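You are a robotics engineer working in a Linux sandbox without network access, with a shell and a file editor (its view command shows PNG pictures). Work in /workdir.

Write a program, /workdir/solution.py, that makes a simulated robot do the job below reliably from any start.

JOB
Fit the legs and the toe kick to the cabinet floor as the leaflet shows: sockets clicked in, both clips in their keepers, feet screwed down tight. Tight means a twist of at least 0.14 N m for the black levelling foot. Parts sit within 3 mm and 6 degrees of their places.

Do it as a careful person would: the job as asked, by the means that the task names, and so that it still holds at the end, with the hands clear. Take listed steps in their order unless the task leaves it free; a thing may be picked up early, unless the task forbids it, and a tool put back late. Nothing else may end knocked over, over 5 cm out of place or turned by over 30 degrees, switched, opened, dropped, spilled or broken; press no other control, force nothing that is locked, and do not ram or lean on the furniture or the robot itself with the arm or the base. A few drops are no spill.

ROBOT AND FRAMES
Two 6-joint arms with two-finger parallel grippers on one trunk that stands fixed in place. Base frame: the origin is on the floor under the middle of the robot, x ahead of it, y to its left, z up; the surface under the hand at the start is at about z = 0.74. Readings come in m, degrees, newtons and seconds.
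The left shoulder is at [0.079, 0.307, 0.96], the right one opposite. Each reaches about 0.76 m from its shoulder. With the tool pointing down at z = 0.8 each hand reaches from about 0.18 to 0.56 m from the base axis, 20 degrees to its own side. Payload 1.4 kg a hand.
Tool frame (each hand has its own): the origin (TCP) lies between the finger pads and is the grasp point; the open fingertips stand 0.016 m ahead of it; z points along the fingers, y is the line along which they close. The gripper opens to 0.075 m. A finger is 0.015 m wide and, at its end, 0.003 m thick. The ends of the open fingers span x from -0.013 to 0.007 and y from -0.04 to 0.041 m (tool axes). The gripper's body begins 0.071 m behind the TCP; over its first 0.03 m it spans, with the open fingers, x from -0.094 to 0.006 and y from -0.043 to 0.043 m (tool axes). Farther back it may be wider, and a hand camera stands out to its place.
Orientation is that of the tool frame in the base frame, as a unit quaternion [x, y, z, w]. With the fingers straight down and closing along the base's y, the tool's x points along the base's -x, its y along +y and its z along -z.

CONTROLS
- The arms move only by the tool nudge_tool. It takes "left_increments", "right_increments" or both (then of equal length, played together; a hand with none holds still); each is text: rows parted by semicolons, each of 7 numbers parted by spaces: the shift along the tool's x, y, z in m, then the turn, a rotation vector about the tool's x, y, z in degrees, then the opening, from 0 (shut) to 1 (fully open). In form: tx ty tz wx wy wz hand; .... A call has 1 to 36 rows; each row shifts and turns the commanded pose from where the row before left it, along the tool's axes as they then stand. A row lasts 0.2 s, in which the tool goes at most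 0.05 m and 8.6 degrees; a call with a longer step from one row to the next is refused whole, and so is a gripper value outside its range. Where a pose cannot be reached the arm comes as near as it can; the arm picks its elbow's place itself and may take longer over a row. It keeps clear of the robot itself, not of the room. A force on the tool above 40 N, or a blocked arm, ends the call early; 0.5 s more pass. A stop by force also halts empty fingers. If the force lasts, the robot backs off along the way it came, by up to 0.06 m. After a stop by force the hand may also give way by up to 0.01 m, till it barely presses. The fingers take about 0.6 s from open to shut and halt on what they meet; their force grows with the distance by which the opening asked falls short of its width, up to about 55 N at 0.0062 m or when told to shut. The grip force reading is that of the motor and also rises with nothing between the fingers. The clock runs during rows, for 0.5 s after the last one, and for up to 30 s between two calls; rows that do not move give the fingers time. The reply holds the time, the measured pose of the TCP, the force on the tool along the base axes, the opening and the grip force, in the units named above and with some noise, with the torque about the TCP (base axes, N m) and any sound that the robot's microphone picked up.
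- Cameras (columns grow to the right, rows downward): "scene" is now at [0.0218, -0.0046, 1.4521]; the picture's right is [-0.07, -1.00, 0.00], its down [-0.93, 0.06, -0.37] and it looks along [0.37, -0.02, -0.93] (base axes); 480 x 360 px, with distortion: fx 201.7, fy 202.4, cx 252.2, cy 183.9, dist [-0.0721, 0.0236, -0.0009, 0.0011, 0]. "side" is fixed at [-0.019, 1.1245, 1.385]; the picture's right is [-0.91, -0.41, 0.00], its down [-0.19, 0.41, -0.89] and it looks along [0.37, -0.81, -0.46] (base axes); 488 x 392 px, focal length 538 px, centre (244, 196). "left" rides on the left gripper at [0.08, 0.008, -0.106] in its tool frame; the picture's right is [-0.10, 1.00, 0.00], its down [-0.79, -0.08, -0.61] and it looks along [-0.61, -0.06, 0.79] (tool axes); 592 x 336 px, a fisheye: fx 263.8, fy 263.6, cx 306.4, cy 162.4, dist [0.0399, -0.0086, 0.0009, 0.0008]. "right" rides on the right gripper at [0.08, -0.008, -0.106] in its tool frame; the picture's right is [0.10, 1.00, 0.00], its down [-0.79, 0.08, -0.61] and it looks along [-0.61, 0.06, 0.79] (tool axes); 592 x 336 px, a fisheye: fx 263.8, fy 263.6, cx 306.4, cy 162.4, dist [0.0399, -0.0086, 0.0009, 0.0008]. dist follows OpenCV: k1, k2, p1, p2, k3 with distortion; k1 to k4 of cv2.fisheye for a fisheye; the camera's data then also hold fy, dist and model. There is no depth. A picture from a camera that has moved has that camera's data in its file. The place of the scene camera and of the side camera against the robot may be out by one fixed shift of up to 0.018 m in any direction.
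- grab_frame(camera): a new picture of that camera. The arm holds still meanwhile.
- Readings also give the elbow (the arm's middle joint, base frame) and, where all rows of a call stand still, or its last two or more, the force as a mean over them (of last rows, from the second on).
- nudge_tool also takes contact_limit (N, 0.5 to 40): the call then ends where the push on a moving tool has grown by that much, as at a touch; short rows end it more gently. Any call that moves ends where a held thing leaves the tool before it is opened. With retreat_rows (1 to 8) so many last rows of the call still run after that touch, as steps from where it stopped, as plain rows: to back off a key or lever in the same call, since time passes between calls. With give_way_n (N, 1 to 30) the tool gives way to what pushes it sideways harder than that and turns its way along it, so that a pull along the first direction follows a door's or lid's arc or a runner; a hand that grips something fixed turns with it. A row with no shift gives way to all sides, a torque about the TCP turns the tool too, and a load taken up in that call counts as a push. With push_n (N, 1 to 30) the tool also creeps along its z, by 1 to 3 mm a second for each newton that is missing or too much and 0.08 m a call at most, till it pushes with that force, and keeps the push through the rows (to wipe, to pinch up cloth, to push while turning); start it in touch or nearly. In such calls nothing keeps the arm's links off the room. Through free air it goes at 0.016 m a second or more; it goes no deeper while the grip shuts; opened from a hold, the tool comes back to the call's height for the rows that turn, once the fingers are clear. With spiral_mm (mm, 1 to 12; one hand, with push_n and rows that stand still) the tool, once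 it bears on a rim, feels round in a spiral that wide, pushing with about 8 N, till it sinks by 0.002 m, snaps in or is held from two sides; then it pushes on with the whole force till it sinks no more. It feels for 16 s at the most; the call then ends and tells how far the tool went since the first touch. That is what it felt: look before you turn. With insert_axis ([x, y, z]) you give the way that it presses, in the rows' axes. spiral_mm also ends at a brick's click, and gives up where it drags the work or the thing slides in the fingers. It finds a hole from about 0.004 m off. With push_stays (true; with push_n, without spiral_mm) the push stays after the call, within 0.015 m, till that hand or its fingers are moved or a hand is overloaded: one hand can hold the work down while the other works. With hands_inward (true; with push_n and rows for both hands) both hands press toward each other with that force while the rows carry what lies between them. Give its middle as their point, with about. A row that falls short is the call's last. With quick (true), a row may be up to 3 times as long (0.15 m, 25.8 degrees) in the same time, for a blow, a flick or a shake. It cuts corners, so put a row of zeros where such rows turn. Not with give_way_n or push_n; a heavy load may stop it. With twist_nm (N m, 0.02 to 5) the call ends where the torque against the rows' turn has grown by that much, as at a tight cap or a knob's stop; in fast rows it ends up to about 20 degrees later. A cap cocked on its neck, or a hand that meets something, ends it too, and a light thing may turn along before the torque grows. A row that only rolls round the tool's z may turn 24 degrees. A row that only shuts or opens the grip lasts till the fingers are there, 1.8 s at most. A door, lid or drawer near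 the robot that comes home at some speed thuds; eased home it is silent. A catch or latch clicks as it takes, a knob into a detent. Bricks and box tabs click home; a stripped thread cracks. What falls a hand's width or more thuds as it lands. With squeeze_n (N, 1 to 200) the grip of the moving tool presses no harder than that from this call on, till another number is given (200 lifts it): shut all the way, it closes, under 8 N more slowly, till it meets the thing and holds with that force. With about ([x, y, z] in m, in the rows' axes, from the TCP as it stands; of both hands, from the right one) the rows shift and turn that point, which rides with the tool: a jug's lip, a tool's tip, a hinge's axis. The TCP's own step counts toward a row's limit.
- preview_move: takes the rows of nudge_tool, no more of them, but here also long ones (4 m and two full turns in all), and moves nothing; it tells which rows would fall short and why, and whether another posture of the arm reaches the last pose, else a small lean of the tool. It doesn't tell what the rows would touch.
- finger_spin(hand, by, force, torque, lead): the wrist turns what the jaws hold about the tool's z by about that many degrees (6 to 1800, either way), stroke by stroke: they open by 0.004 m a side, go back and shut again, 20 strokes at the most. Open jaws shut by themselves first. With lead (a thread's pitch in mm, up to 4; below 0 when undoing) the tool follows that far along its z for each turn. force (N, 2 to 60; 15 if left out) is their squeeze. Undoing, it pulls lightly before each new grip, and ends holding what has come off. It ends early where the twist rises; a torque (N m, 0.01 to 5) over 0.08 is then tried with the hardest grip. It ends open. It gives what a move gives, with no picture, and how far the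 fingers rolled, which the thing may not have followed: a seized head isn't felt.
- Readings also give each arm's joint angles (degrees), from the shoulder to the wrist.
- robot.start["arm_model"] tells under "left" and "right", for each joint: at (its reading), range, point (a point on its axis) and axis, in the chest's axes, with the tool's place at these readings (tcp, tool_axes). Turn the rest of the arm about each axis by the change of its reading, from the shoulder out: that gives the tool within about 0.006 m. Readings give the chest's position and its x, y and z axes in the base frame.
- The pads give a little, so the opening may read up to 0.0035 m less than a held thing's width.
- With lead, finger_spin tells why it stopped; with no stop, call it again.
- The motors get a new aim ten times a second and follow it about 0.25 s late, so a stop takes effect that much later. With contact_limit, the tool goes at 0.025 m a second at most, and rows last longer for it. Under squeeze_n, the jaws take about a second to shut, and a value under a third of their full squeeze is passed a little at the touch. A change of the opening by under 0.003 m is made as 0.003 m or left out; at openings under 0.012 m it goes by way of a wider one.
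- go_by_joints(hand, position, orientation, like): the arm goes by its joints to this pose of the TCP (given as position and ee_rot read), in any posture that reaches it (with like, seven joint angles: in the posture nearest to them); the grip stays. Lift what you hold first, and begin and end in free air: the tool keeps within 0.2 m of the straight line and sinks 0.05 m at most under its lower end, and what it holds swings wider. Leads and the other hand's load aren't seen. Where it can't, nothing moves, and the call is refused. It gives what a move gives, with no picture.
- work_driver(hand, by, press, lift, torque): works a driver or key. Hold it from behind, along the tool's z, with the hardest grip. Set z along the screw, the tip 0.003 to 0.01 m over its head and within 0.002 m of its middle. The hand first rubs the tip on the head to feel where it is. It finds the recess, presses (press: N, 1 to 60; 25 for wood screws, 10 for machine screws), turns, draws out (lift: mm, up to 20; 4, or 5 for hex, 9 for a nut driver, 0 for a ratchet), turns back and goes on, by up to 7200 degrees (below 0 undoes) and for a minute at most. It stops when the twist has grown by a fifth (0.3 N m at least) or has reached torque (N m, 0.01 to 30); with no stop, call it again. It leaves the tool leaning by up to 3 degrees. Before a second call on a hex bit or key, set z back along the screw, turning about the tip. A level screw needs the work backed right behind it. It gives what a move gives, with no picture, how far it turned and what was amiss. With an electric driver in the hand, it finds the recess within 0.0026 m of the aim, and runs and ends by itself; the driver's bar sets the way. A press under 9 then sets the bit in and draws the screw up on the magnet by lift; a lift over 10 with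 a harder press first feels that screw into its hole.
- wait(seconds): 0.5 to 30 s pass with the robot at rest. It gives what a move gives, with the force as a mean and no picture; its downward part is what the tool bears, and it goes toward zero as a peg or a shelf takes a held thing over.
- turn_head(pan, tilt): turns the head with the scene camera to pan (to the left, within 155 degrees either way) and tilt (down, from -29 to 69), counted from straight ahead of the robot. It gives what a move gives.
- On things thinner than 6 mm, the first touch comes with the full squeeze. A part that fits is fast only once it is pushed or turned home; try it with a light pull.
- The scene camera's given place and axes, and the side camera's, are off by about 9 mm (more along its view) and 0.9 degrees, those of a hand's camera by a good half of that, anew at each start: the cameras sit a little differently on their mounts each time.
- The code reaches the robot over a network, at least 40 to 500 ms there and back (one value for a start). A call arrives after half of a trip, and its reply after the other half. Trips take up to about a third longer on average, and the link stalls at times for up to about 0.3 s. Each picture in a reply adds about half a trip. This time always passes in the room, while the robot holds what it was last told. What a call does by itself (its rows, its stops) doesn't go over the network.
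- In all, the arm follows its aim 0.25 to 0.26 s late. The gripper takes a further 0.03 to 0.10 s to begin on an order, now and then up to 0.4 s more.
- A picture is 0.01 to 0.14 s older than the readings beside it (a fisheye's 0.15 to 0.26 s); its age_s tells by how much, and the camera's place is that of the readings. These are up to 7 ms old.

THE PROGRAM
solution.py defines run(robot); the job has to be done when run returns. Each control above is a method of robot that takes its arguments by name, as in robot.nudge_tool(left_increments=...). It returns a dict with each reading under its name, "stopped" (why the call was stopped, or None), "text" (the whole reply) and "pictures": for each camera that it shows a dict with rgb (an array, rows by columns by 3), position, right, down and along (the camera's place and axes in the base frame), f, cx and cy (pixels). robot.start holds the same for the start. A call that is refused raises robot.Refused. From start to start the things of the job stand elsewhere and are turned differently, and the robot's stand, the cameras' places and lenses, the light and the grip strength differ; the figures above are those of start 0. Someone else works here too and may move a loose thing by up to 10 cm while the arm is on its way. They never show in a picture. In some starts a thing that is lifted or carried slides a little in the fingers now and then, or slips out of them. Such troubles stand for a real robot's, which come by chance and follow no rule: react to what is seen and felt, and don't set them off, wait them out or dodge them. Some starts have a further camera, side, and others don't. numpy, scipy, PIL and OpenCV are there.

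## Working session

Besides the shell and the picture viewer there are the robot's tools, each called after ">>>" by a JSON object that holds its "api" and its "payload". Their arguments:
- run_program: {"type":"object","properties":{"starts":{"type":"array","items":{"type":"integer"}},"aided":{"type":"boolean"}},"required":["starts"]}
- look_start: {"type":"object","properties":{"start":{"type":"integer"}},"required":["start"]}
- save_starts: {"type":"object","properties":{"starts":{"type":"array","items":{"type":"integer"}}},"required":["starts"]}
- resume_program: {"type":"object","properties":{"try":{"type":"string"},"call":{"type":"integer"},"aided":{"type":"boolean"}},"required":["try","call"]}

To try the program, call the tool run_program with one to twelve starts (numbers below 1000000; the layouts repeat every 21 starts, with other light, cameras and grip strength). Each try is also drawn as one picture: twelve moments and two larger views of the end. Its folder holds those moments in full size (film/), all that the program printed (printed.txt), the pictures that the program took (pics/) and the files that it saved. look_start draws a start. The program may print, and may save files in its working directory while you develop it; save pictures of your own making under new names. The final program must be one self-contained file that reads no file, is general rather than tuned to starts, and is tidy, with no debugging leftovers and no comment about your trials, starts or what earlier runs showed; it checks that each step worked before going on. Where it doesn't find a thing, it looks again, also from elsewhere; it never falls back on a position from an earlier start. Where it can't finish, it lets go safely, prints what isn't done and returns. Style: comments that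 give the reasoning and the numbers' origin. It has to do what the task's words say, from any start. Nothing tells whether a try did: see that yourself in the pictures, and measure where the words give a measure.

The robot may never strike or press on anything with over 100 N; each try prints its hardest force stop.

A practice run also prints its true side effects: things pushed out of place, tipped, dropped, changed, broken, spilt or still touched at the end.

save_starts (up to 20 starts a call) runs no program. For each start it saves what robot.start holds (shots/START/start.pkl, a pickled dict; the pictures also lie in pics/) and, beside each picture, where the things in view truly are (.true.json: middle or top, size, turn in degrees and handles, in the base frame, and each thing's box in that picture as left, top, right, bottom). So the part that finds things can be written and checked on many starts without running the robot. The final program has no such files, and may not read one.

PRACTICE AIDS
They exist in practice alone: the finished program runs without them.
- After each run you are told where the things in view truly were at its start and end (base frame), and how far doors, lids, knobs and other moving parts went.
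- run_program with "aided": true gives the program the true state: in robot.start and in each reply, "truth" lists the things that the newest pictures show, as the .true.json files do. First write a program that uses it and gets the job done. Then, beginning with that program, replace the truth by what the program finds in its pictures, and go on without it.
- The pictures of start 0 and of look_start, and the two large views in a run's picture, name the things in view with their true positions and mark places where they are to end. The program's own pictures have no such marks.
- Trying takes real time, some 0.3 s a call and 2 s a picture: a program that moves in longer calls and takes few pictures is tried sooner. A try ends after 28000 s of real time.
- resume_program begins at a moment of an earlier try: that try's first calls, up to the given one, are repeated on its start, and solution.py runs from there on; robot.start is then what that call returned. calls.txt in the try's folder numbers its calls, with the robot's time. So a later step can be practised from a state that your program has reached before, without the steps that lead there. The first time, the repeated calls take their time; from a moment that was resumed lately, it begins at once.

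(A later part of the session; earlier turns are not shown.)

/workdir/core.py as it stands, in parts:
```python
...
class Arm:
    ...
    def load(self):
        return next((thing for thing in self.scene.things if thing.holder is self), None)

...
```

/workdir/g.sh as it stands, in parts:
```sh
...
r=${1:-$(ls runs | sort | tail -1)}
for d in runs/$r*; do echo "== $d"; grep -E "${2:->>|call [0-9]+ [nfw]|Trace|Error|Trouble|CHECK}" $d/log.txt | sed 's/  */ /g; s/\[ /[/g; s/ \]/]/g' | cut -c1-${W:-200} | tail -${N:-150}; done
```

```bash
cd /workdir; cat src/p9_job.py
```

```text
# ---------------------------------------------------------------------------------- handling

class Handler(Planner):
    """Taking, carrying and putting down."""

    def approach(self, plan):
        """Hover, look and plan anew, until a picture from right above bears the plan out."""
        view = None
        for _ in range(8):
            move = plan()
            hover = shift(HOVER * UP) @ move.pick
            distance, angle = gap(move.arm.pose, hover)
            if view is not None and move.thing.seen_in is view and distance < 0.02 and angle < 20:
                return move
            move.arm.travel(hover, FULL_OPENING)
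            count = len(self.loose(move.thing.kind))
            view = self.look(move.arm)
            if len(self.loose(move.thing.kind)) < count and move.thing.kind in self.missing():
                self.last_loss = move.thing.middle
                raise Trouble(f"a {move.thing.kind.name} is no longer where it was")
        raise Trouble(f"no good view of a {move.thing.kind.name}")

    def grasp(self, move, lift=HOVER):
        arm, thing = move.arm, move.thing
        obstacles = Obstacles(self.heights([thing]))
        # As wide as the things around allow; the robot judges its way by the present opening.
        openings = np.minimum(move.width + GAPE * np.array([2.5, 2, 1.5, 1]), FULL_OPENING)
        levels = [min(3, arm.clearance(move.pick[None], w, obstacles)[0]) for w in openings]
        arm.send([], openings[np.argmax(levels)], rest=2)
        # The tool rests up to a centimetre off its aim, so it settles before the tips pass the top.
        above = 0.006 + carry(thing.pose, thing.kind.points)[:, 2].max() - carry(move.pick, FINGER_POINTS)[:, 2].min()
        arm.settle(shift(above * UP) @ move.pick, within=0.002, degrees=2, tries=3)
        arm.settle(shift(above / 2 * UP) @ move.pick, tries=1)
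        arm.settle(move.pick, within=0.0015, degrees=1.5, tries=4)
        arm.send([], 0, rest=2, squeeze_n=200)
        if abs(arm.width - move.width + 0.0015) > 0.005:
            raise Trouble(f"the fingers closed to {arm.width:.3f} m on the {thing.kind.name}")
        # The pads centre the part and square it up, but leave it free to turn about their line.
        thing.holder, thing.X, arm.load_width = arm, inverse(move.pick) @ thing.pose, move.width
        thing.cov = spread_in(spread((1.5, 0.7, 1.5), (1.5, 2, 3)), shift(-PAD) @ thing.X)
        if thing.kind is BOARDS:
            # From within its own plane the camera cannot tell the board's height and slope.
            thing.cov = spread_in(spread((0.5, 0.7, 0.5), (0.7, 0.2, 2)), shift(-PAD) @ thing.X)
        arm.follow([shift(h * lift * UP) @ arm.pose for h in (0.2, 0.5, 1)], rest=0)

    def watch(self, thing):
        """Measure panel and held part in one picture; the part may have slid in the fingers."""
        view = self.picture(thing.holder.name)
        panel_seen = self.see_panel(view)
        slacks = [spread(0.2, 0.15), spread((0.2, 1, 0.2), (3, 0.2, 3))] if thing.kind is BOARDS else \
            [spread((0.5, 0.3, 0.5), (0.5, 1, 0.5)), spread((4, 1, 4), (3, 12, 3))]
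        if not self.see(view, thing, *(spread_in(slack, shift(-PAD) @ thing.X) for slack in slacks)):
            raise Trouble(f"the {thing.kind.name} is not in the fingers as it should be")
        return panel_seen

    def holding_at(self, thing, target):
        """The tool's pose, near its present one, that brings its load to a target."""
        tools = target @ thing.kind.alike @ inverse(thing.X)
        return min(tools, key=lambda M: gap(M, thing.holder.pose)[1])

    def let_go(self, thing, holder):
        arm = thing.holder
        arm.send([], arm.load_width + GAPE, rest=3)
        thing.hand_to(holder)
        thing.cov = thing.cov + spread(1.5, 1.5)
        self.withdraw(arm)

    def withdraw(self, arm):
        arm.follow([shift(h * UP) @ arm.pose for h in (0.01, 0.025, HOVER)], rest=2)

    def lower(self, thing, most):
        """Go down in small steps until the thing is felt to stand."""
        arm, borne = thing.holder, []
        for _ in range(int(most / 0.002)):
            arm.send([shift(-0.002 * UP) @ arm.aim], rest=2)
            borne.append(arm.force[2])
            # The first step only turns the joints' friction round.
            if borne[-1] > min(borne[1:], default=np.inf) + (7 if thing.kind is BOARDS else 4):
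                return

    def set_down(self, move):
        arm, thing, height = move.arm, move.thing, 0.008
        arm.travel(shift(0.025 * UP) @ move.place)
        try:
            self.watch(thing)
        except Trouble:
            # How it hangs is not known then, so the feeling for the table starts higher up.
            height = 0.025
        arm.settle(shift(height * UP) @ self.holding_at(thing, move.target), thing.tip, 0.003, 2, tries=2)
        self.lower(thing, height + 0.014)
        self.let_go(thing, None)

    def bring(self, kind, seat):
        """Take a part and carry it over its seat, if need be putting it down on the way."""
        for _ in range(5):
            other = self.in_the_way(kind, seat)
            if not self.loose(kind):
                self.search(kind)
            move = self.approach(lambda: self.plan_aside(other) if other in self.things
                                 else self.plan(kind, self.panel @ seat))
            self.grasp(move)
            if move.final:
                move.arm.travel(shift((kind.stroke + 0.025) * UP) @ move.place)
                return move.thing
            self.set_down(move)
        raise Trouble(f"the {kind.name} cannot be brought to its seat")


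# ----------------------------------------------------------------------------------- fitting

# Of the foot's thread, from its fall per turn.
PITCH = 0.0025
# N m as read. The joints' friction may make up half of it, which leaves well over 0.14.
TIGHT = 0.45
# The opening in which the fingers pass round the foot's disc.
ROUND_THE_FOOT = 0.064


class Sweep:
    """The longest clockwise turn about a seat's axis that an arm can make with a grasp."""

    STEP = 7.5

    def __init__(self, arm, seat, grasp, obstacles):
        self.arm, self.seat, self.grasp = arm, seat, grasp
        self.tip = inverse(grasp)[:3, 3]
        headings = -np.arange(0, 720, self.STEP)
        tools = self.pose(headings, 0)
        free = np.minimum(*(joint_room(arm.joints_at(self.pose(headings, h))) for h in (0, 0.04))) > 4
        free[free] = arm.clearance(tools[free], ROUND_THE_FOOT, obstacles) >= 2
        runs = [list(run) for ok, run in itertools.groupby(range(len(free)), free.__getitem__) if ok]
        self.headings = headings[max(runs, key=len, default=[0])]
        # Strokes for the thread's 3.6 turns, and a leaning tool is less exact.
        self.cost = 1300 / (np.ptp(self.headings) + 1) + ((180 - tilt(grasp)) / 25) ** 2 + 2 * arm.parked

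    def pose(self, heading, height):
        return shift(height * UP) @ self.arm.scene.panel @ self.seat @ rot(2, heading) @ self.grasp

    def way(self, start, end):
        return np.linspace(start, end, 2 + int(abs(end - start) / self.STEP))

    def reached(self):
        """The heading at which the tool is now."""
        middle = self.headings.mean()
        return middle + np.degrees(untwist(self.arm.pose @ inverse(self.pose(middle, 0)))[5])


class Fitter(Handler):
    """The leaflet's steps. A seat is a pose in the panel's frame."""

    def line_up(self, thing, target, height, within, degrees=1.0):
        """Bring a held part to a height over a target in the panel's frame."""
        arm = thing.holder
        if not self.watch(thing):
            raise Trouble("the panel is not where it was")
        goal = self.holding_at(thing, self.panel @ target)
        if joint_room(arm.joints_at(goal)) < -1.5 or not arm.clearance(
                (shift(0.003 * UP) @ goal)[None], arm.width, Obstacles(self.heights()))[0]:
            raise Trouble(f"as the {thing.kind.name} sits in the fingers, it cannot be fitted")
        arm.settle(shift(height * UP) @ goal, thing.tip, within, degrees, tries=5)
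        arm.anchor(shift(height * UP) @ goal)
        return goal

    def enter(self, thing, seat, stir, depth=0.009):
        """Get a part's tip into the mouth of its seat, and to some depth."""
        arm, stroke = thing.holder, thing.kind.stroke
        self.line_up(thing, seat, stroke + 0.007, 0.002)
        for offset in mm((0, 0, 0), (0, 0, 0), (0, 1.5, 0), (0, -1.5, 0), (1.5, 0, 0), (-1.5, 0, 0)):
            goal = self.line_up(thing, seat @ shift(offset), stroke + 0.0025, 0.0008)

            def at(depth):
                return shift((stroke - depth) * UP) @ goal

            # The tip rests on the rim and is pushed sideways all round, under a load that eases
            # and grows again: at some moment it slides, and drops in. Stir is that push in N.
            k = np.arange(28 * (stir > 0))
            down, side = np.interp(k, (0, 17, 27), (7, 2, 7)), np.interp(k, (0, 6, 21, 27), (0.4, 1, 0.9, 0.3)) * stir
            circling = [(at(0), (s * np.cos(a), s * np.sin(a), -f)) for a, s, f in zip(np.radians(60) * k, side, down)]
            arm.work(thing.tip, [(at(0), 0 * UP), (at(0.0015), 0 * UP)] + circling
                     + [(at(depth * share), -3 * UP) for share in (1 / 3, 2 / 3, 1)])
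            if -arm.off(at(depth), thing.tip)[2] < min(0.003, depth / 2):
                return goal
            arm.work(thing.tip, [(at(-h), 0 * UP) for h in (0, 0.003, 0.006)])
        raise Trouble(f"the {thing.kind.name} does not find its seat")

    def push_home(self, thing, goal, force):
        """Press ever harder until a snap is heard or the force is reached, then ease off."""
        arm, depth = thing.holder, thing.kind.stroke - 0.009
        moves = [(shift(h * UP) @ goal, -3 * UP) for h in np.linspace(depth, 0, 2 + int(depth / 0.006))]
        reached = 3
        for asked in range(min(force, 18), 55, 6):
            reply = arm.work(thing.tip, moves + [(goal, -f * UP) for f in np.arange(reached, asked + 1, 3)])
            moves, reached = [], asked
            if self.snapped or reply["short"] or arm.force[2] > force:
                break
        arm.work(thing.tip, [(goal, -f * UP) for f in np.linspace(reached, 2, 5)])

    def fit_socket(self, seat):
        socket = self.bring(SOCKETS, seat)
        self.snapped = False
        self.push_home(socket, self.enter(socket, seat, 3.5), 33)
        if not self.snapped:
            raise Trouble("the socket does not click in")
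        self.let_go(socket, self.calibration)

    def fit_leg(self, seat):
        leg = self.bring(LEGS, seat)
        self.snapped = False
        self.push_home(leg, self.enter(leg, seat, 0), 9)
        self.let_go(leg, self.calibration)

    def fit_board(self, seat):
        """Nothing guides the board, so it is lined up by sight alone; check_board has the last word."""
        near = [t for t in self.loose(BOARDS) if gap(t.pose, self.panel @ seat)[0] < 0.02
                and gap(t.pose, self.panel @ seat)[1] < 6]
        if near:
            # Lifted only a little, it may even have a clip in a keeper.
            move = self.approach(lambda: self.plan(BOARDS, self.panel @ seat))
            self.grasp(move, 0.01)
        board, height = (move.thing, 0.005) if near else (self.bring(BOARDS, seat), 0.008)
        self.line_up(board, seat, height, 0.002)
        self.line_up(board, seat, height, 0.0004, 0.15)
        self.lower(board, 0.022)
        self.let_go(board, self.calibration)

    def fit_clip(self, seat):
        """Slide the ring down its leg; if the tongue lands on the keeper's rim, turn a little."""
        clip = self.bring(CLIPS, seat)
        arm, goal = clip.holder, self.enter(clip, seat, 2.5)
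        arm.work(clip.tip, [(shift(h * UP) @ goal, -UP) for h in (0.045, 0.035, 0.025, 0.017)], rest=0)
        for turn in (0, 2, -2, 4, -4):
            turned = goal @ clip.X @ rot(2, turn) @ inverse(clip.X)
            arm.work(clip.tip, [(shift(h * UP) @ turned, -f * UP)
                                for h, f in ((0.015, 0), (0.011, 1), (0.008, 1), (0.005, 1), (0.002, 2), (0, 3))], rest=2)
            if -arm.off(goal, clip.tip)[2] < 0.004:
                return self.let_go(clip, self.calibration)
            arm.work(clip.tip, [(shift(h * UP) @ turned, 0 * UP) for h in (0.01, 0.016)])
        self.in_seat(BOARDS, self.seats(BOARDS)[0]).done = False
        raise Trouble("the clip's tongue does not go into its keeper")

    def fit_foot(self, seat):
        """Stand the stud in the leg, where it sinks 5 mm before it meets the thread."""
        foot = self.bring(FEET, seat)
        self.enter(foot, seat, 2.5, 0.005)
        foot.holder.send([shift(0.001 * UP) @ foot.holder.aim])
        self.let_go(foot, self.calibration)
        foot.X = seat @ shift((FEET.stroke - 0.005) * UP)

    # -- screwing

    def screw_down(self, foot, seat):
        """Turn the foot down stroke by stroke, with the arm and grasp that sweep farthest."""
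        obstacles = Obstacles(self.heights([foot]))
        sweep = min((Sweep(arm, seat, grasp, obstacles) for arm in self.arms.values()
                     for grasp in FEET.grasps[tilt(FEET.grasps) > 125]), key=lambda sweep: sweep.cost)
        arm, first, height = sweep.arm, sweep.headings[0], (foot.X - seat)[2, 3]
        if len(sweep.headings) < 3:
            raise Trouble("no hand can turn the foot")
        arm.travel(sweep.pose(first, 0.04), FULL_OPENING)
        view = self.picture(arm.name)
        if not self.measure(foot, view) or norm((foot.X - seat)[:2, 3]) > 0.006:
            self.check(foot, seat @ shift(height * UP), 0.006, 12)
        arm.settle(sweep.pose(first, height + 0.018), sweep.tip, 0.002, 2, tries=2)
        unseen = 360
        for _ in range(int(2400 / np.ptp(sweep.headings))):
            arm.settle(sweep.pose(first, height), sweep.tip, tries=3)
            if unseen > 180:
                # A look now and then tells whether the thread draws the foot down as it should.
                height, unseen = self.foot_height(foot, sweep, height), 0
                arm.settle(sweep.pose(first, height), sweep.tip, tries=2)
            arm.anchor(sweep.pose(first, height))
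            tight, now, height = self.stroke(sweep, height)
            if tight:
                height = self.foot_height(foot, sweep, height)
                self.withdraw(arm)
                if height > 0.0025:
                    raise Trouble("the foot jams before it is down")
                return
            arm.work(sweep.tip, [(sweep.pose(p, height), 0 * UP) for p in sweep.way(now, first)])
            unseen += first - now
        raise Trouble("the foot does not come tight")

    def foot_height(self, foot, sweep, expected):
        """How far the foot stands above its seat, seen from between the open fingers."""
        foot.X, foot.cov = sweep.seat @ shift(expected * UP), spread((1.5, 1.5, 0.5), (0.5, 0.5, 0))
        self.measure(foot, self.picture(sweep.arm.name))
        return max(0, (foot.X - sweep.seat)[2, 3])

    def stroke(self, sweep, height):
        """Grip, turn and open. Whether the foot came tight, and the heading and height reached."""
        arm, first, now = sweep.arm, sweep.headings[0], sweep.headings[0]

        def sunk(heading):
            return max(0, height - (first - heading) / 360 * PITCH)

        def turn(headings, push, **options):
            return arm.work(sweep.tip, [(sweep.pose(p, sunk(p)), -push * UP) for p in headings], **options)

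        def tighten():
            """Against the thread's end each further degree adds about 0.1 N m."""
            for more in np.arange(1.5, 14, 1.5):
                turn([now - more], 1, rest=2, squeeze_n=28)
                if arm.torque[2] > TIGHT and arm.send([], rest=3) and arm.torque[2] > TIGHT:
                    return True
            return False

        # The thread ends abruptly. The pads, squeezing 14 N, slip at about 0.5 N m and so spare
        # it; the stop on twist, which friction can also set off, keeps the slipping short.
        arm.send([], 0, rest=2, squeeze_n=14)
        tight = False
        for limit in (0.07, 0.14, 0.25):
            if abs(arm.width - FEET.widths[0]) > 0.005:
                break
            stopped = turn(sweep.way(now, sweep.headings[-1]), 2, twist_nm=limit)["short"]
            now = sweep.reached()
            tight = (stopped or arm.torque[2] > 0.2) and tighten()
            now = sweep.reached()
            if tight or not stopped:
                break
            arm.send([], rest=1, squeeze_n=14)
        # The fingers open while they still twist, so that nothing turns the foot back.
        arm.send([], ROUND_THE_FOOT, rest=3)
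        return tight, now, sunk(now)

    # -- checking

    def in_seat(self, kind, seat):
        return next((thing for thing in self.things if thing.kind is kind and thing.holder is self.calibration
                     and norm((thing.X - seat)[:2, 3]) < 0.04), None)

    def measure(self, thing, view):
        """Measure a fitted part against the panel."""
        return self.see_panel(view) and self.see(view, thing, spread(1, 1), spread(4, 6), least=0.45)

    def check(self, thing, seat, within, degrees):
        """See that a part is in its place; if it is not, it counts as loose again."""
        def pictures():
            # The hand that has just let go sees it from above, unless the board is in the way.
            for arm in self.arms.values():
                if norm(arm.pose[:3, 3] - thing.middle) < 0.1 and thing.kind is not CLIPS:
                    yield self.picture(arm.name)
            yield from self.views(thing.middle, 0.09, thing)

        seen = 0
        for view in pictures():
            if self.measure(thing, view):
                X = min(inverse(seat) @ thing.X @ thing.kind.alike, key=lambda X: gap(X, LEVEL)[1])
                angle = tilt(X) if thing.kind is FEET else gap(X, LEVEL)[1]
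                if norm(carry(X, thing.kind.shape.middle) - thing.kind.shape.middle) < within and angle < degrees:
                    return
                seen += 1
        thing.hand_to(None)
        if not seen:
            self.things.remove(thing)
        raise Trouble(f"the {thing.kind.name} is not in its place")

    def check_board(self, board, seat):
        """Look at both ends of the board. The tongues have 1.5 mm of play in the keepers."""
        for end in mm((-130, -80, 30), (130, -80, 30)):
            if not any(self.see_standing(view, board, 0.3, 0.1) or self.see_standing(view, board, 6, 3)
                       for view in self.views(carry(self.panel, end), 0.1, count=2)):
                self.things.remove(board)
                raise Trouble("the toe kick is not where it was put")
        keepers = mm((-130, 14, 0), (130, 14, 0))
        if (np.abs(carry(board.X, keepers) - carry(seat, keepers))[:, :2] < [0.0014, 0.0011]).all():
            board.done = True
        else:
            board.hand_to(None)


# --------------------------------------------------------------------------------------- job

class Job(Fitter):
    def open_steps(self):
        """The seats whose part is not yet fitted and checked, in the leaflet's order. Far seats
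        come first, as the hand has to lean over the near ones to reach them."""
        return [(kind, seat) for kind in LEAFLET_ORDER
                for seat in sorted(self.seats(kind), key=lambda X: -(self.panel @ X)[0, 3])
                if not getattr(self.in_seat(kind, seat), "done", False)]

    def step(self, kind, seat):
        if self.in_seat(kind, seat) is None:
            {SOCKETS: self.fit_socket, LEGS: self.fit_leg, BOARDS: self.fit_board,
             CLIPS: self.fit_clip, FEET: self.fit_foot}[kind](seat)
        thing = self.in_seat(kind, seat)
        if kind is BOARDS:
            return self.check_board(thing, seat)
        if kind is FEET:
            self.screw_down(thing, seat)
        else:
            # The job allows 3 mm and 6 degrees. A socket that has clicked can be nowhere else.
            self.check(thing, seat, *((0.005, 8) if kind is SOCKETS else (0.0027, 5)))
        thing.done = True

    def free_hands(self):
        """Open empty hands before they move, and take stock before a held part is put down."""
        for arm in self.arms.values():
            if arm.load is None and not arm.opening:
                arm.send([], max(arm.width + GAPE, 0.04), rest=3)
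        self.look_round()
        for arm in self.arms.values():
            if arm.load:
                self.set_down(self.plan_aside(arm.load))

    def work(self):
        """Go on with the first open step; after a mishap take stock and try again."""
        setbacks, left, upset = 0, np.inf, False
        while self.open_steps() and setbacks < 8:
            setbacks = 0 if len(self.open_steps()) < left else setbacks + 1
            left = min(left, len(self.open_steps()))
            try:
                if upset:
                    self.free_hands()
                upset = False
                self.step(*self.open_steps()[0])
            except Trouble as trouble:
                self.note(trouble)
                upset = True

    def note(self, trouble):
        print(f"Setback: {trouble}.")


def run(robot):
    job = Job(robot)
    job.begin()
    job.work()
    for arm in job.arms.values():
        arm.park()
```

```bash
cd /workdir; cat t34.py; cat e7.py; cat rv.py; cat t33.py; ls runs; ls tmp | head -30
```

```text
from rv import *
def search(S,thing,pinches,side):
    kind=thing.kind; obs=Obstacles(S.heights([t for t in S.things])); res=[]
    hulls=[ConvexHull(s.points).equations for s in kind.shape.solids]; arm=S.arms[side]
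    for (heading,tau,point,width) in pinches:
      for flip in (0,180):
        ring=shift(mm(*point))@rot(2,heading-90)@rot(0,tau)@rot(2,flip)@rot(1,-np.arange(-90,90,2.5))@DOWN@shift(-PAD)
        cloud=carry(ring,hand_points(width/1000+0.012))
        inside=np.any([(cloud@h[:,:3].T+h[:,3]).max(-1).min(-1)<0.0007 for h in hulls],0)
        ring=ring[~inside]
        for A in kind.alike:
            tools=thing.pose@A@ring
            q=arm.joints_at(tools); ok=(np.abs(q[:,3:])<[86,86,116]).all(1)
            if not ok.any(): continue
            lv=obs.level(carry(tools[ok],hand_points(width/1000+GAPE)),0.001)
            for M,qq,l in zip(tools[ok],q[ok],lv):
                e=qq[2]-ELBOW_KINK; slack=516*(1-np.cos(np.radians(e/2))) if e>0 else 516*np.radians(e)/4
                if l>0: res.append((slack,l,heading,tau,point,round(180-tilt(M)),round(qq[5])))
    res.sort(key=lambda r:-r[0])
    best={}
    for r in res: best.setdefault((r[2] if kind is SOCKETS else 0,r[3]),r)
    for k in sorted(best):
        if best[k][0]>-45: print('   slack %.0f level %d'%best[k][:2],*best[k][2:])
for run,xy,yw in (('031_start0',(0.785,-0.345),161),('031_start5',(0.793,-0.238),17)):
    S=Planner(Fake()); restore(S,undump(rdir(run)+'/survey.gz'))
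    S.calibration.x[12:18]=0;S.calibration.x[36:42]=0
    t=max(S.loose(SOCKETS),key=lambda t:t.middle[0]); t.put(shift([*xy,0.751])@rot(2,yw)); print(run,fmt(t.pose),S.calibration.offsets('right'))
    search(S,t,[(h,tau,(x,y,z),42.4*np.cos(np.radians(tau))+abs(tau)*0.22) for h in (90,) for tau in(-40,-30,-20,-10,0,10,20,30,40) for z in (14,18) for x,y in ([(-16,0),(16,0)] if h==90 else [(0,16),(0,-16)])],'right')
c=S.loose(CLIPS)[0]; c.put(shift([0.793,0.371,0.74])@rot(2,98)); S.fixed[:]=0.74;print('clip')
search(S,c,[(a,tau,(19*np.cos(np.radians(a)),19*np.sin(np.radians(a)),z),5+abs(tau)*0.15) for a in range(0,360,15) for tau in(0,10,20,30,40) for z in (14,17)],'left')
@guarded
def run(robot):
    d=undump('/workdir/runs/031_start4/v025.gz'); S=Job(robot); restore(S,d['state']); s=undump('/workdir/runs/031_start4/survey.gz'); S.mat,S.fixed=s['mat'],s['fixed']; Dev.scene=S
    A=S.arms['right']; A.read(robot.start)
    rng=np.random.default_rng(0); P=mm(0,0,30); out=[]
    def step(kind,goal):
        off=A.off(goal,P)
        if kind=='A': A.send([A.nudged(off,P)],rest=1)
        if kind=='B':
            J=jacobian(A.side,A.joints,P); W=np.diag([1000]*3+[57.3*0.8]*3); lam=57.3*1.5
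            dq=np.linalg.solve(J.T@W@W@J+lam**2*np.eye(6),J.T@W@W@off)
            A.send([A.nudged(J@dq,P)],rest=1)
        if kind=='R':
            aim=A.nudged(off,P); A.send([shift(0.007*UP)@aim]*2+[shift(0.0035*UP)@aim,aim],rest=1)
        if kind=='Q':
            aim=A.nudged(off,P); q=joints_for(A.side,shift(0.007*UP)@aim)+[0.5,0,0,0,-1.4,1.5]; up=tool_at(A.side,q)
            A.send([up]*2+between(up,aim,2),rest=1)
        if kind=='D':
            aim=A.nudged(off,P); q=joints_for(A.side,aim); e=np.array([0.3,0.5,-0.8,1.0,-0.8,1.2])
            A.send([tool_at(A.side,q+a*e) for a in (1,1,-0.85,-0.85,0.7,0.7,-0.55,-0.55,0.4,0.4,0)],rest=1)
    for pi,base in enumerate([hand_pose((0.5,-0.3,0.88),0,15),hand_pose((0.36,-0.2,0.9),60,0),hand_pose((0.57,-0.15,0.9),20,30)]):
        A.travel(base)
        for trial in range(4):
            goal=shift(mm(*rng.normal(size=2)*3,-12))@base
            for kind in 'ABRQD':
                A.send([shift(mm(*rng.normal(size=2)*8,15))@A.as_read(base),A.as_read(base)],rest=1); row=[]
                for k in range(4):
                    step(kind,goal); row.append(A.off(goal,P))
                out.append((pi,kind,np.array(row)))
    dump(out,'out.gz')
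# replay helper: scene + view of picture n of a run
import sys,os,glob
os.environ['OMP_NUM_THREADS']='1'
from mont import mont
_src=open('/workdir/core.py').read(); _h=open('/workdir/hooks.py').read()
_h=_h.replace("_LOG=open('log.txt','w',buffering=1)","import sys; _LOG=sys.stdout").replace("_ST=int(_os.getcwd().split('start')[-1].split('_')[0])","_ST=0")
_h=_h.replace("@wrap(Scene,'picture')\n","")
exec(compile(_src,'core.py','exec')); exec(compile(_h,'hooks.py','exec'))
class Fake:
    start={f'{n}_{k}':v for n in SIDES for k,v in(('position',[0,0,0]),('ee_rot',[0,0,0,1]),('joint angles',[0]*7),('gripper_width',0),('ft_torque',[0]*3),('force',[0]*3))}
    def grab_frame(s,camera): return {'pictures':{camera:s.pic}}
def rdir(run): return glob.glob(f'/workdir/runs/{run}*')[0] if not os.path.isdir(f'/workdir/runs/{run}') else f'/workdir/runs/{run}'
def replay(run,n,cls=None):
    d=undump(rdir(run)+'/v%03d.gz'%n); f=Fake(); f.pic=d['pic']; S=(cls or globals().get("Job",Planner))(f); restore(S,d['state'])
    if os.path.exists(rdir(run)+'/survey.gz'):
        s=undump(rdir(run)+'/survey.gz'); S.mat,S.fixed=s['mat'],s['fixed']
    S.calibration.moved=lambda *a:None
    Dev.truth=d['truth']; Dev.scene=S
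    return S,S.picture(d['name'])
def label(im,t): cv2.putText(im,str(t),(4,16),0,0.55,(0,255,255),2); return im
if __name__=='__main__':
    run=sys.argv[1]; ims=[]; s=float(os.environ.get('S',1.3)); raw=os.environ.get('RAW')
    for n in sys.argv[2:]:
        S,v=replay(run,int(n))
        if not raw and v.name in SIDES:
            log=lambda *a:None
            S.see_panel(v)
            for t in S.things:
                if t.holder is S.arms[v.name]: S.see(v,t,spread(2,3))
        im=draw(v,[] if raw=='2' else S.bodies(v),s)
        if os.environ.get('CROP'):
            x,y,w,h=[int(float(a)*s) for a in os.environ['CROP'].split(',')]; im=np.ascontiguousarray(im[y:y+h,x:x+w])
        ims.append(label(im,n))
    cv2.imwrite('/workdir/tmp/a.png',mont(ims,int(os.environ.get('C',2))))
from rv import *
import json
for s in range(21):
    T={}
    for f in glob.glob(f'/workdir/shots/{s}/pics/*.true.json'):
        for t in json.load(open(f))['things']: T[(t['name'],tuple(t['centre']))]=t
    out=[]
    for t in T.values():
        c=np.array(t['centre']); r=min(norm(c[:2]-shoulder(k)[:2]) for k in(1,-1))
        if 'panel' in t['name']: P=t; continue
        if r>0.62 or c[0]<0.25: out.append((r,'%s(%d,%d) r%d y%d t%d'%(kname(t['name']),c[0]*1000,c[1]*1000,r*1000,t['yaw'],t['tilt'])))
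    print(s,len(T),'panel',P['centre'][:2],P['yaw'],'; '.join(o for r,o in sorted(out,reverse=True)))
003_start0
004_start0
005_start0
006_start3
007_start0
007_start14
007_start3
008_start14
008_start2
009_start3
009_start5
009_start8
010_start2
010_start3
011_start0
011_start12
011_start14
011_start2
011_start5
012_start3
012_start8
013_start8
014_start8
015_start8
016_start8
017_start8
018_start8
019_start3
019_start8
020_start8
021_start8
022_start8
023_start8
024_start8
025_start8
026_start8
027_start8
028_start8
029_start8
030_start8
031_start0
031_start1
031_start10
031_start11
031_start12
031_start2
031_start3
031_start4
031_start5
031_start6
031_start7
031_start9
032_start3
033_start3
034_start3
035_start3
036_start4
037_start4
a.png
b.png
b1.pkl
b3.pkl
c.png
c1.pkl
cal.pkl
col.pkl
d.png
d1_031_start0.pkl
d1_031_start10.pkl
d1_031_start3.pkl
d1_031_start4.pkl
d1_031_start5.pkl
d1_031_start6.pkl
d1_031_start7.pkl
d1_031_start9.pkl
h_0.png
h_12.png
h_14.png
h_2.png
h_5.png
m0.png
m1.png
parts.pkl
```

```bash
cd /workdir; python3 t33.py 2>&1 | cut -c1-260; ls shots/5/pics; python3 -c "
import json
for s in (0,5,14):
    T={}
    import glob
    for f in glob.glob(f'shots/{s}/pics/*.true.json'):
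        for t in json.load(open(f))['things']: T[(t['name'],tuple(t['centre']))]=t
    print(s)
    for t in T.values(): print('  ',t['name'],t['centre'],t.get('yaw'),t.get('tilt'))
"
```

```text
0 16 panel [0.513, -0.071] -95.0 socket(785,-345) r726 y161 t0; foot(698,61) r681 y177 t0; clip(680,-411) r629 y116 t0
1 16 panel [0.448, 0.055] -86.0 leg(732,-266) r672 y-26 t0; foot(639,60) r626 y21 t0; leg(684,356) r626 y-36 t0; clip(666,449) r624 y136 t0; leg(249,-212) r208 y28 t0
2 16 panel [0.414, 0.094] 90.0 leg(682,429) r635 y-175 t0; foot(247,508) r279 y-140 t45; socket(208,-102) r247 y68 t0; toe kick(217,145) r220 y-80 t0; socket(227,-268) r170 y96 t0
3 16 panel [0.46, 0.04] -90.0 socket(716,-294) r656 y66 t0
4 16 panel [0.47, -0.078] -92.0 leg(736,-221) r680 y-172 t0
5 16 panel [0.514, 0.037] -91.0 socket(793,-238) r735 y17 t0; socket(712,-312) r652 y-3 t0; socket(689,-145) r647 y125 t0; leg(666,-434) r620 y-156 t0
6 16 panel [0.449, 0.066] -84.0 foot(713,291) r653 y-1 t0
7 16 panel [0.466, -0.081] -89.0 clip(682,-356) r624 y88 t0
8 16 panel [0.403, 0.046] -87.0 toe kick(207,35) r303 y92 t0; socket(235,-357) r184 y-167 t0
9 16 panel [0.489, -0.064] -93.0 leg(722,-457) r680 y-126 t0; foot(726,293) r666 y103 t0
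10 16 panel [0.508, 0.037] -94.0 foot(713,307) r653 y-102 t0; socket(692,-328) r632 y-88 t0
11 16 panel [0.418, 0.02] -91.0 leg(684,317) r624 y95 t0; toe kick(237,33) r320 y95 t0; socket(217,-215) r178 y-108 t0
12 16 panel [0.452, -0.064] 89.0 foot(237,225) r192 y71 t0; socket(243,-257) r187 y-161 t0
13 16 panel [0.519, 0.038] -92.0 socket(763,-252) r704 y-4 t0; leg(701,109) r668 y-44 t0; socket(694,-119) r659 y-67 t0; foot(679,341) r620 y-70 t0
14 16 panel [0.525, 0.102] 85.0 clip(804,373) r747 y98 t0; socket(781,-167) r733 y-1 t0; clip(697,-261) r638 y129 t0
15 16 panel [0.458, 0.022] -94.0 socket(641,-24) r643 y77 t0
16 16 panel [0.462, -0.073] -85.0 socket(739,-431) r691 y51 t0
17 16 panel [0.41, 0.09] -90.0 foot(681,360) r623 y-6 t0; leg(236,587) r336 y38 t0; toe kick(244,56) r305 y93 t0; socket(218,-211) r181 y46 t0
18 16 panel [0.41, 0.04] -90.0 clip(709,-275) r649 y-18 t0; leg(674,411) r623 y-47 t0; foot(225,505) r263 y146 t0; toe kick(188,118) r222 y-88 t0; leg(240,-173) r220 y-56 t0; leg(196,421) r182 y-167 t0; socket(211,-245) r160 y-21 t0
19 16 panel [0.414, -0.046] -90.0 toe kick(230,58) r295 y-91 t0; socket(209,-204) r177 y-45 t0; foot(193,315) r133 y105 t0
20 16 panel [0.541, -0.022] 92.0 
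000_left.json
000_left.png
000_left.true.json
000_right.json
000_right.png
000_right.true.json
000_scene.json
000_scene.png
000_scene.true.json
000_side.json
000_side.png
000_side.true.json
0
   cabinet floor panel [0.513, -0.071, 0.749] -95.0 0
   grey cabinet leg [0.465, 0.269, 0.779] -39.0 0
   grey cabinet leg [0.299, 0.234, 0.779] -51.0 0
   grey cabinet leg [0.421, -0.478, 0.779] -125.0 0
   grey cabinet leg [0.5, -0.436, 0.779] -87.0 0
   blue toe kick clip [0.622, 0.221, 0.75] 58.0 0
   blue toe kick clip [0.68, -0.411, 0.75] 116.0 0
   brown toe kick board [0.307, -0.008, 0.782] -93.0 0
   black leg socket [0.352, -0.387, 0.756] -14.0 31
   black levelling foot [0.396, 0.426, 0.755] -164.0 0
   black leg socket [0.48, -0.335, 0.759] -90.0 0
   black levelling foot [0.53, 0.19, 0.755] 26.0 0
   black leg socket [0.52, -0.519, 0.756] -37.0 0
   black levelling foot [0.507, 0.416, 0.755] 15.0 0
   black leg socket [0.785, -0.345, 0.756] 161.0 0
   black levelling foot [0.698, 0.061, 0.755] 177.0 0
5
   cabinet floor panel [0.514, 0.037, 0.749] -91.0 0
   grey cabinet leg [0.317, 0.207, 0.779] 151.0 0
   grey cabinet leg [0.517, 0.341, 0.779] -138.0 0
   grey cabinet leg [0.666, -0.434, 0.779] -156.0 0
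   grey cabinet leg [0.348, -0.379, 0.779] -131.0 0
   blue toe kick clip [0.628, 0.34, 0.75] 174.0 0
   blue toe kick clip [0.439, -0.329, 0.75] -101.0 0
   brown toe kick board [0.308, -0.136, 0.782] 96.0 0
   black leg socket [0.689, -0.145, 0.756] 125.0 0
   black levelling foot [0.338, 0.321, 0.755] 39.0 0
   black leg socket [0.712, -0.312, 0.756] -3.0 0
   black levelling foot [0.619, 0.535, 0.755] 108.0 0
   black leg socket [0.56, -0.235, 0.759] -90.0 0
   black levelling foot [0.565, 0.462, 0.757] -22.0 45
   black leg socket [0.793, -0.238, 0.756] 17.0 0
   black levelling foot [0.42, 0.323, 0.755] -64.0 0
14
   cabinet floor panel [0.525, 0.102, 0.749] 85.0 0
   grey cabinet leg [0.599, 0.424, 0.779] -3.0 0
   grey cabinet leg [0.626, 0.346, 0.779] -67.0 0
   grey cabinet leg [0.312, -0.148, 0.779] 110.0 0
   grey cabinet leg [0.49, -0.349, 0.779] 51.0 0
   blue toe kick clip [0.804, 0.373, 0.75] 98.0 0
   blue toe kick clip [0.697, -0.261, 0.75] 129.0 0
   brown toe kick board [0.319, 0.113, 0.782] -84.0 0
   black leg socket [0.406, -0.33, 0.756] -36.0 0
   black levelling foot [0.387, 0.352, 0.755] 163.0 0
   black leg socket [0.781, -0.167, 0.756] -1.0 0
   black levelling foot [0.557, 0.572, 0.755] 68.0 0
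   black leg socket [0.556, -0.393, 0.756] 94.0 0
   black levelling foot [0.532, 0.367, 0.755] -141.0 0
   black leg socket [0.595, -0.258, 0.758] 94.0 3
   black levelling foot [0.406, 0.578, 0.755] 65.0 0
```

```bash
cd /workdir; for s in 1 7; do echo "=== $s"; grep -n -B32 -m1 "does not find its seat" runs/031_start$s/log.txt | sed 's/  */ /g; s/\[ /[/g; s/ \]/]/g' | grep -v "learn\|picture\| see " | cut -c1-190; done; for s in 0 1 2 3 4 5 6 7 9 10 11 12; do echo "== $s: $(grep -c '== result.*True' runs/031_start$s/log.txt) done"; grep TROUBLE runs/031_start$s/log.txt | cut -c17-130; done
```

```text
=== 1
97- 295 >> watch 19 q0.64 [-2.5 -2.9 12.8] [-0.7 -0.2 0.5] TRUE [-2.7 -4.3 13.5] y1 t1
98- 297 settle True 2 [0.4 0.1 -0.1] [0. -0.1 -0.]
99- 303 >> work 69 [1.9 -4.3 8.5] [-0.9 0.4 -0.1] F [-1.1 0.9 10.8] T [-0.25, 0.1, -0.07] w41.0
100- 304 >> work 70 [-0.5 0.9 15.4] [0.1 0.7 -0.2] F [0. 0.6 -2.1] T [0.03, 0.03, 0.0] w41.0
104- 307 >> watch 20 q0.63 [-0.9 0.2 15.3] [-0.2 0.8 -0.] TRUE [-0.5 -1.4 15.5] y0 t1
105- 311 settle False 5 [1.9 1.8 3.1] [0.2 -0.2 0.]
106- 317 >> work 77 [-0.1 -3.4 6.8] [-0.7 -0. 0.4] F [-6.6 -0.5 16.2] T [-0.25, 0.06, -0.08] w41.0
107- 318 >> work 78 [0.4 -1.4 11.] [-0.4 -0. 0.2] F [1.9 0.7 -1.5] T [0.0, -0.04, -0.01] w41.0
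111- 320 >> watch 21 q0.62 [0.2 -2. 11.2] [-1. 0. 0.1] TRUE [0.4 -2.5 11.5] y0 t0
112- 323 settle True 3 [0.8 -0.2 -0.8] [0. -0. -0.1]
113- 329 >> work 83 [-1.2 -1.5 5.8] [0.3 0.2 -0.2] F [0.4 0. 1.9] T [-0.02, 0.0, 0.0] w41.0
114- 331 >> work 84 [-1.5 2.7 16.] [0.6 0.2 -0.4] F [-0.6 -1. -2.6] T [0.01, -0.02, -0.01] w41.0
118- 332 >> watch 22 q0.65 [-1.3 3.1 15.9] [1.2 0.4 -0.5] TRUE [-1.3 1.7 16.5] y0 t2
119- 336 settle False 5 [3.4 2.2 3.2] [0.2 -0.7 -0.1]
120- 344 >> work 91 [3.4 -4.8 6.6] [-1.1 0.1 0.2] F [-4.7 -2.4 16.8] T [0.11, 0.01, -0.04] w41.0
121- 345 >> work 92 [2.8 -2. 12.6] [-0.6 0.3 0.2] F [-1.6 -0.7 -1.2] T [0.04, -0.05, 0.01] w41.0
125- 491 >> watch 23 q0.64 [2.8 -1.7 13.] [-1. -0.1 0.2] TRUE [3.4 -2.7 13.5] y0 t0
126- 496 settle False 5 [-3.3 -2. -2.6] [-0.2 0.5 0.1]
127- 502 >> work 99 [-1.7 -2.7 8.3] [-0.8 -0.1 -0.8] F [0.4 1.1 11.1] T [-0.21, 0.08, -0.09] w41.0
128- 503 >> work 100 [-2.8 0.3 15.7] [0. 0.1 -0.8] F [1.4 1.1 -2.] T [0.01, -0.07, -0.04] w41.0
129: 503 !! TROUBLE the socket does not find its seat call 100 pic 23 work step fit_socket enter
=== 7
177-1013 >> watch 30 q0.67 [1.1 0.3 14.5] [0.2 -0.4 -0.6] TRUE [1.5 -0.3 15.5] y-1 t1
178-1017 settle True 3 [-0.5 -0.5 -1.4] [-0.2 0. -0.1]
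179-1024 >> work 141 [0.2 5.4 8.1] [0.9 -0.1 0.6] F [-0.4 -1.6 13.6] T [0.31, -0.1, -0.03] w40.8
180-1025 >> work 142 [0.4 1.5 14.5] [0. -0.2 0.6] F [0.8 -0.4 -2.2] T [0.0, -0.02, 0.0] w40.8
184-1026 >> watch 31 q0.67 [0.6 1.5 14.5] [-0. -0.3 0.6] TRUE [1.6 0.7 15.5] y0 t1
185-1026 settle True 0 [-0. 0.7 -1.] [0.3 0. -0.6]
186-1033 >> work 144 [-1.4 2. 8.9] [0.2 0.4 0.6] F [2.9 1.4 11.7] T [-0.19, -0.08, 0.01] w40.8
187-1034 >> work 145 [-1.3 1.6 18.] [0.1 0.4 0.6] F [0.5 0.4 -2.2] T [-0.01, -0.04, -0.01] w40.8
191-1036 >> watch 32 q0.66 [-2.1 1.2 17.6] [-0. 0.4 0.7] TRUE [-2.5 -0.3 18.5] y0 t1
192-1038 settle True 2 [-0.6 0.1 -0.1] [0. -0.1 -0.1]
193-1044 >> work 149 [0.7 1.5 7.8] [0.7 -0.1 -0.7] F [1.2 -0.4 12.2] T [0.21, -0.1, -0.03] w40.8
194-1045 >> work 150 [-0.1 0.2 15.3] [0.8 0. -0.6] F [0.2 0.3 -3.3] T [0.03, -0.05, -0.01] w40.8
198-1047 >> watch 33 q0.67 [-0.2 0.3 15.7] [0.8 0.2 -0.5] TRUE [0.5 -1.3 16.5] y-1 t2
199-1050 settle True 3 [-0.1 -0.2 0.1] [-0.1 -0.2 -0.]
200-1057 >> work 155 [3.9 -3.3 8.1] [-0.9 -0.6 0.8] F [-0.9 -2.6 15.5] T [0.36, -0.03, -0.04] w40.8
201-1059 >> work 156 [3.3 0.9 14.2] [0. -0.4 0.9] F [0.4 -0.2 -1.1] T [0.01, 0.0, 0.05] w40.8
205-1061 >> watch 34 q0.67 [3.6 0.8 14.3] [-0.2 -0.4 0.8] TRUE [4.5 -0.4 15.5] y0 t1
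206-1066 settle False 5 [0.1 -0.4 -0.3] [0.1 -0.1 0.2]
207-1073 >> work 163 [-1.2 1.8 8.1] [0.6 0.2 -0.1] F [2.5 1. 16.3] T [-0.34, -0.18, 0.0] w40.8
208-1074 >> work 164 [-0.8 0.3 14.3] [0. 0.1 -0.1] F [0.5 0.9 -1.5] T [-0.04, -0.03, 0.01] w40.8
209:1074 !! TROUBLE the socket does not find its seat call 164 pic 34 work step fit_socket enter
== 0: 0 done
the socket does not find its seat call 91 pic 22 work step fit_socket enter
the socket does not find its seat call 157 pic 32 work step fit_socket enter
the socket does not find its seat call 231 pic 43 work step fit_socket enter
the socket does not find its seat call 307 pic 54 work step fit_socket enter
the socket does not click in call 364 pic 63 work step fit_socket
the socket does not click in call 410 pic 69 work step fit_socket
the socket does not find its seat call 479 pic 80 work step fit_socket enter
les>=MAX_TROUBLES: raise RuntimeError('too many troubles')
== 1: 1 done
the fingers closed to 0.069 m on the socket call 42 pic 14 work step fit_socket bring grasp
the socket does not find its seat call 100 pic 23 work step fit_socket enter
== 2: 2 done
the right arm was stopped on its way: out of reach call 85 pic 21 work step fit_socket bring approach travel follo
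the right arm was stopped on its way: out of reach call 88 pic 22 work step fit_socket bring approach travel follo
== 3: 7 done
a leg is no longer where it was call 277 pic 52 work step fit_leg bring approach
a leg is no longer where it was call 283 pic 55 work step fit_leg bring approach
a leg is no longer where it was call 289 pic 58 work step fit_leg bring approach
a leg is no longer where it was call 295 pic 61 work step fit_leg bring approach
a leg is no longer where it was call 301 pic 64 work step fit_leg bring approach
a leg is no longer where it was call 307 pic 67 work step fit_leg bring approach
a leg is no longer where it was call 313 pic 70 work step fit_leg bring approach
les>=MAX_TROUBLES: raise RuntimeError('too many troubles')
== 4: 6 done
the fingers closed to 0.059 m on the socket call 112 pic 25 work step fit_socket bring grasp
the socket is not in the fingers as it should be call 175 pic 38 work step fit_socket enter line_up watch
a leg is no longer where it was call 216 pic 45 work step fit_leg bring approach
the leg does not find its seat call 295 pic 59 work step fit_leg enter
no good view of a leg call 364 pic 76 work step fit_leg bring approach
no good view of a leg call 387 pic 86 work step fit_leg bring approach
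a leg is no longer where it was call 396 pic 89 work step fit_leg bring approach
les>=MAX_TROUBLES: raise RuntimeError('too many troubles')
== 5: 2 done
the fingers closed to 0.069 m on the socket call 89 pic 19 work step fit_socket bring grasp
no socket can be taken call 144 pic 27 work step fit_socket bring approach plan cheapest
no socket can be taken call 146 pic 28 work step fit_socket bring approach plan cheapest
no socket can be taken call 147 pic 29 work step fit_socket bring approach plan cheapest
no socket can be taken call 148 pic 30 work step fit_socket bring approach plan cheapest
no socket can be taken call 149 pic 31 work step fit_socket bring approach plan cheapest
no socket can be taken call 150 pic 32 work step fit_socket bring approach plan cheapest
les>=MAX_TROUBLES: raise RuntimeError('too many troubles')
== 6: 10 done
as the clip sits in the fingers, it cannot be fitted call 372 pic 67 work step fit_clip enter line_up
no good view of a clip call 455 pic 83 work step fit_clip bring approach
no good view of a clip call 473 pic 92 work step fit_clip bring approach
no good view of a clip call 491 pic 101 work step fit_clip bring approach
no good view of a clip call 509 pic 110 work step fit_clip bring approach
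no good view of a clip call 527 pic 119 work step fit_clip bring approach
no good view of a clip call 545 pic 128 work step fit_clip bring approach
les>=MAX_TROUBLES: raise RuntimeError('too many troubles')
== 7: 8 done
the socket does not find its seat call 164 pic 34 work step fit_socket enter
== 9: 8 done
no good view of a leg call 224 pic 47 work step fit_leg bring approach
no hand reaches the seat of the toe kick call 469 pic 92 work step fit_board approach plan
no hand reaches the seat of the toe kick call 471 pic 93 work step fit_board approach plan
no hand reaches the seat of the toe kick call 472 pic 94 work step fit_board approach plan
== 10: 15 done
as the clip sits in the fingers, it cannot be fitted call 448 pic 80 work step fit_clip enter line_up
as the clip sits in the fingers, it cannot be fitted call 501 pic 89 work step fit_clip enter line_up
as the clip sits in the fingers, it cannot be fitted call 528 pic 94 work step fit_clip enter line_up
== 11: 2 done
== 12: 0 done
```

```bash
cd /workdir; grep -l spiral runs/*/log.txt; grep -h spiral runs/*/log.txt | cut -c1-330 | head -20; ls *.py; for s in 0 1 2 3 4 5 6 7 9 10 11; do echo "== $s"; awk '/== STEP/{k=$4;n=0} /lower/{} />> watch/{n++} /== result/{printf "%s:%d ",k,n}' runs/031_start$s/log.txt; echo; done
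```

```text
runs/012_start3/log.txt
runs/012_start8/log.txt
  93   call 52 nudge_tool {'push_n': 25, 'spiral_mm': 4, 'insert_axis': [np.float64(0.2829907554434559), np.float64(-0.0231718492210929), np.float64(0.9588426866474067)]} the right tool went since the first touch: [0.0, 0.0003, 0.0001]
 140   call 82 nudge_tool {'push_n': 25, 'spiral_mm': 4, 'insert_axis': [np.float64(-0.13551965951926714), np.float64(-0.04059824354541978), np.float64(0.9899425258593594)]} the right tool went since the first touch: [-0.0016, -0.0002, 0.0002]
 190   call 110 nudge_tool {'push_n': 25, 'spiral_mm': 4, 'insert_axis': [np.float64(-0.10095501497768831), np.float64(0.012673582315336787), np.float64(0.9948102659613797)]} the right tool went since the first touch: [0.0001, 0.0002, 0.0001]
 245   call 144 nudge_tool {'push_n': 25, 'spiral_mm': 4, 'insert_axis': [np.float64(0.14445428569998853), np.float64(-0.046107116228564005), np.float64(0.988436691536687)]} the right tool went since the first touch: [0.0, -0.0001, 0.0]
  96   call 59 nudge_tool {'push_n': 25, 'spiral_mm': 4, 'insert_axis': [np.float64(-0.016362794298729527), np.float64(-0.05648254938697039), np.float64(0.9982694929614379)]} the right tool went since the first touch: [-0.0001, 0.0002, -0.0001]
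b1.py
b2.py
b3.py
b4.py
b5.py
build.py
c1.py
c2.py
c3.py
cam.py
core.py
d1.py
d2.py
dev.py
e1.py
e2.py
e3.py
e4.py
e5.py
e6.py
e7.py
ed.py
fs.py
hooks.py
kin.py
lint.py
mont.py
mv.py
rect.py
rs.py
rs2.py
rv.py
sf.py
shapefit.py
shapes.py
sheet.py
solution.py
t1.py
t10.py
t11.py
t12.py
t13.py
t14.py
t2.py
t20.py
t21.py
t22.py
t23.py
t24.py
t25.py
t3.py
t30.py
t31.py
t32.py
t33.py
t34.py
t35.py
t4.py
t5.py
t6.py
t7.py
t8.py
t9.py
tp.py
u1.py
u2.py
u3.py
u4.py
up.py
ut.py
vis.py
z.py
zc.py
== 0

== 1
socket:2 
== 2
socket:3 socket:2 
== 3
socket:3 socket:3 socket:3 socket:3 leg:2 leg:2 leg:2 
== 4
socket:3 socket:4 socket:4 socket:2 leg:2 leg:4 
== 5
socket:3 socket:3 
== 6
socket:2 socket:3 socket:2 socket:7 leg:3 leg:2 leg:2 leg:2 toe:2 toe:2 clip:2 
== 7
socket:2 socket:6 socket:3 socket:4 leg:2 leg:2 leg:2 leg:2 toe:2 toe:2 toe:2 toe:2 toe:2 toe:2 toe:2 toe:2 toe:2 
== 9
socket:3 socket:3 socket:2 socket:2 leg:3 leg:2 leg:2 leg:2 toe:2 toe:2 toe:2 toe:2 toe:2 toe:2 
== 10
socket:3 socket:5 socket:2 socket:4 leg:2 leg:3 leg:3 leg:3 toe:2 toe:2 clip:2 clip:2 foot:2 foot:2 foot:2 foot:2 
== 11
socket:2 socket:2 
```

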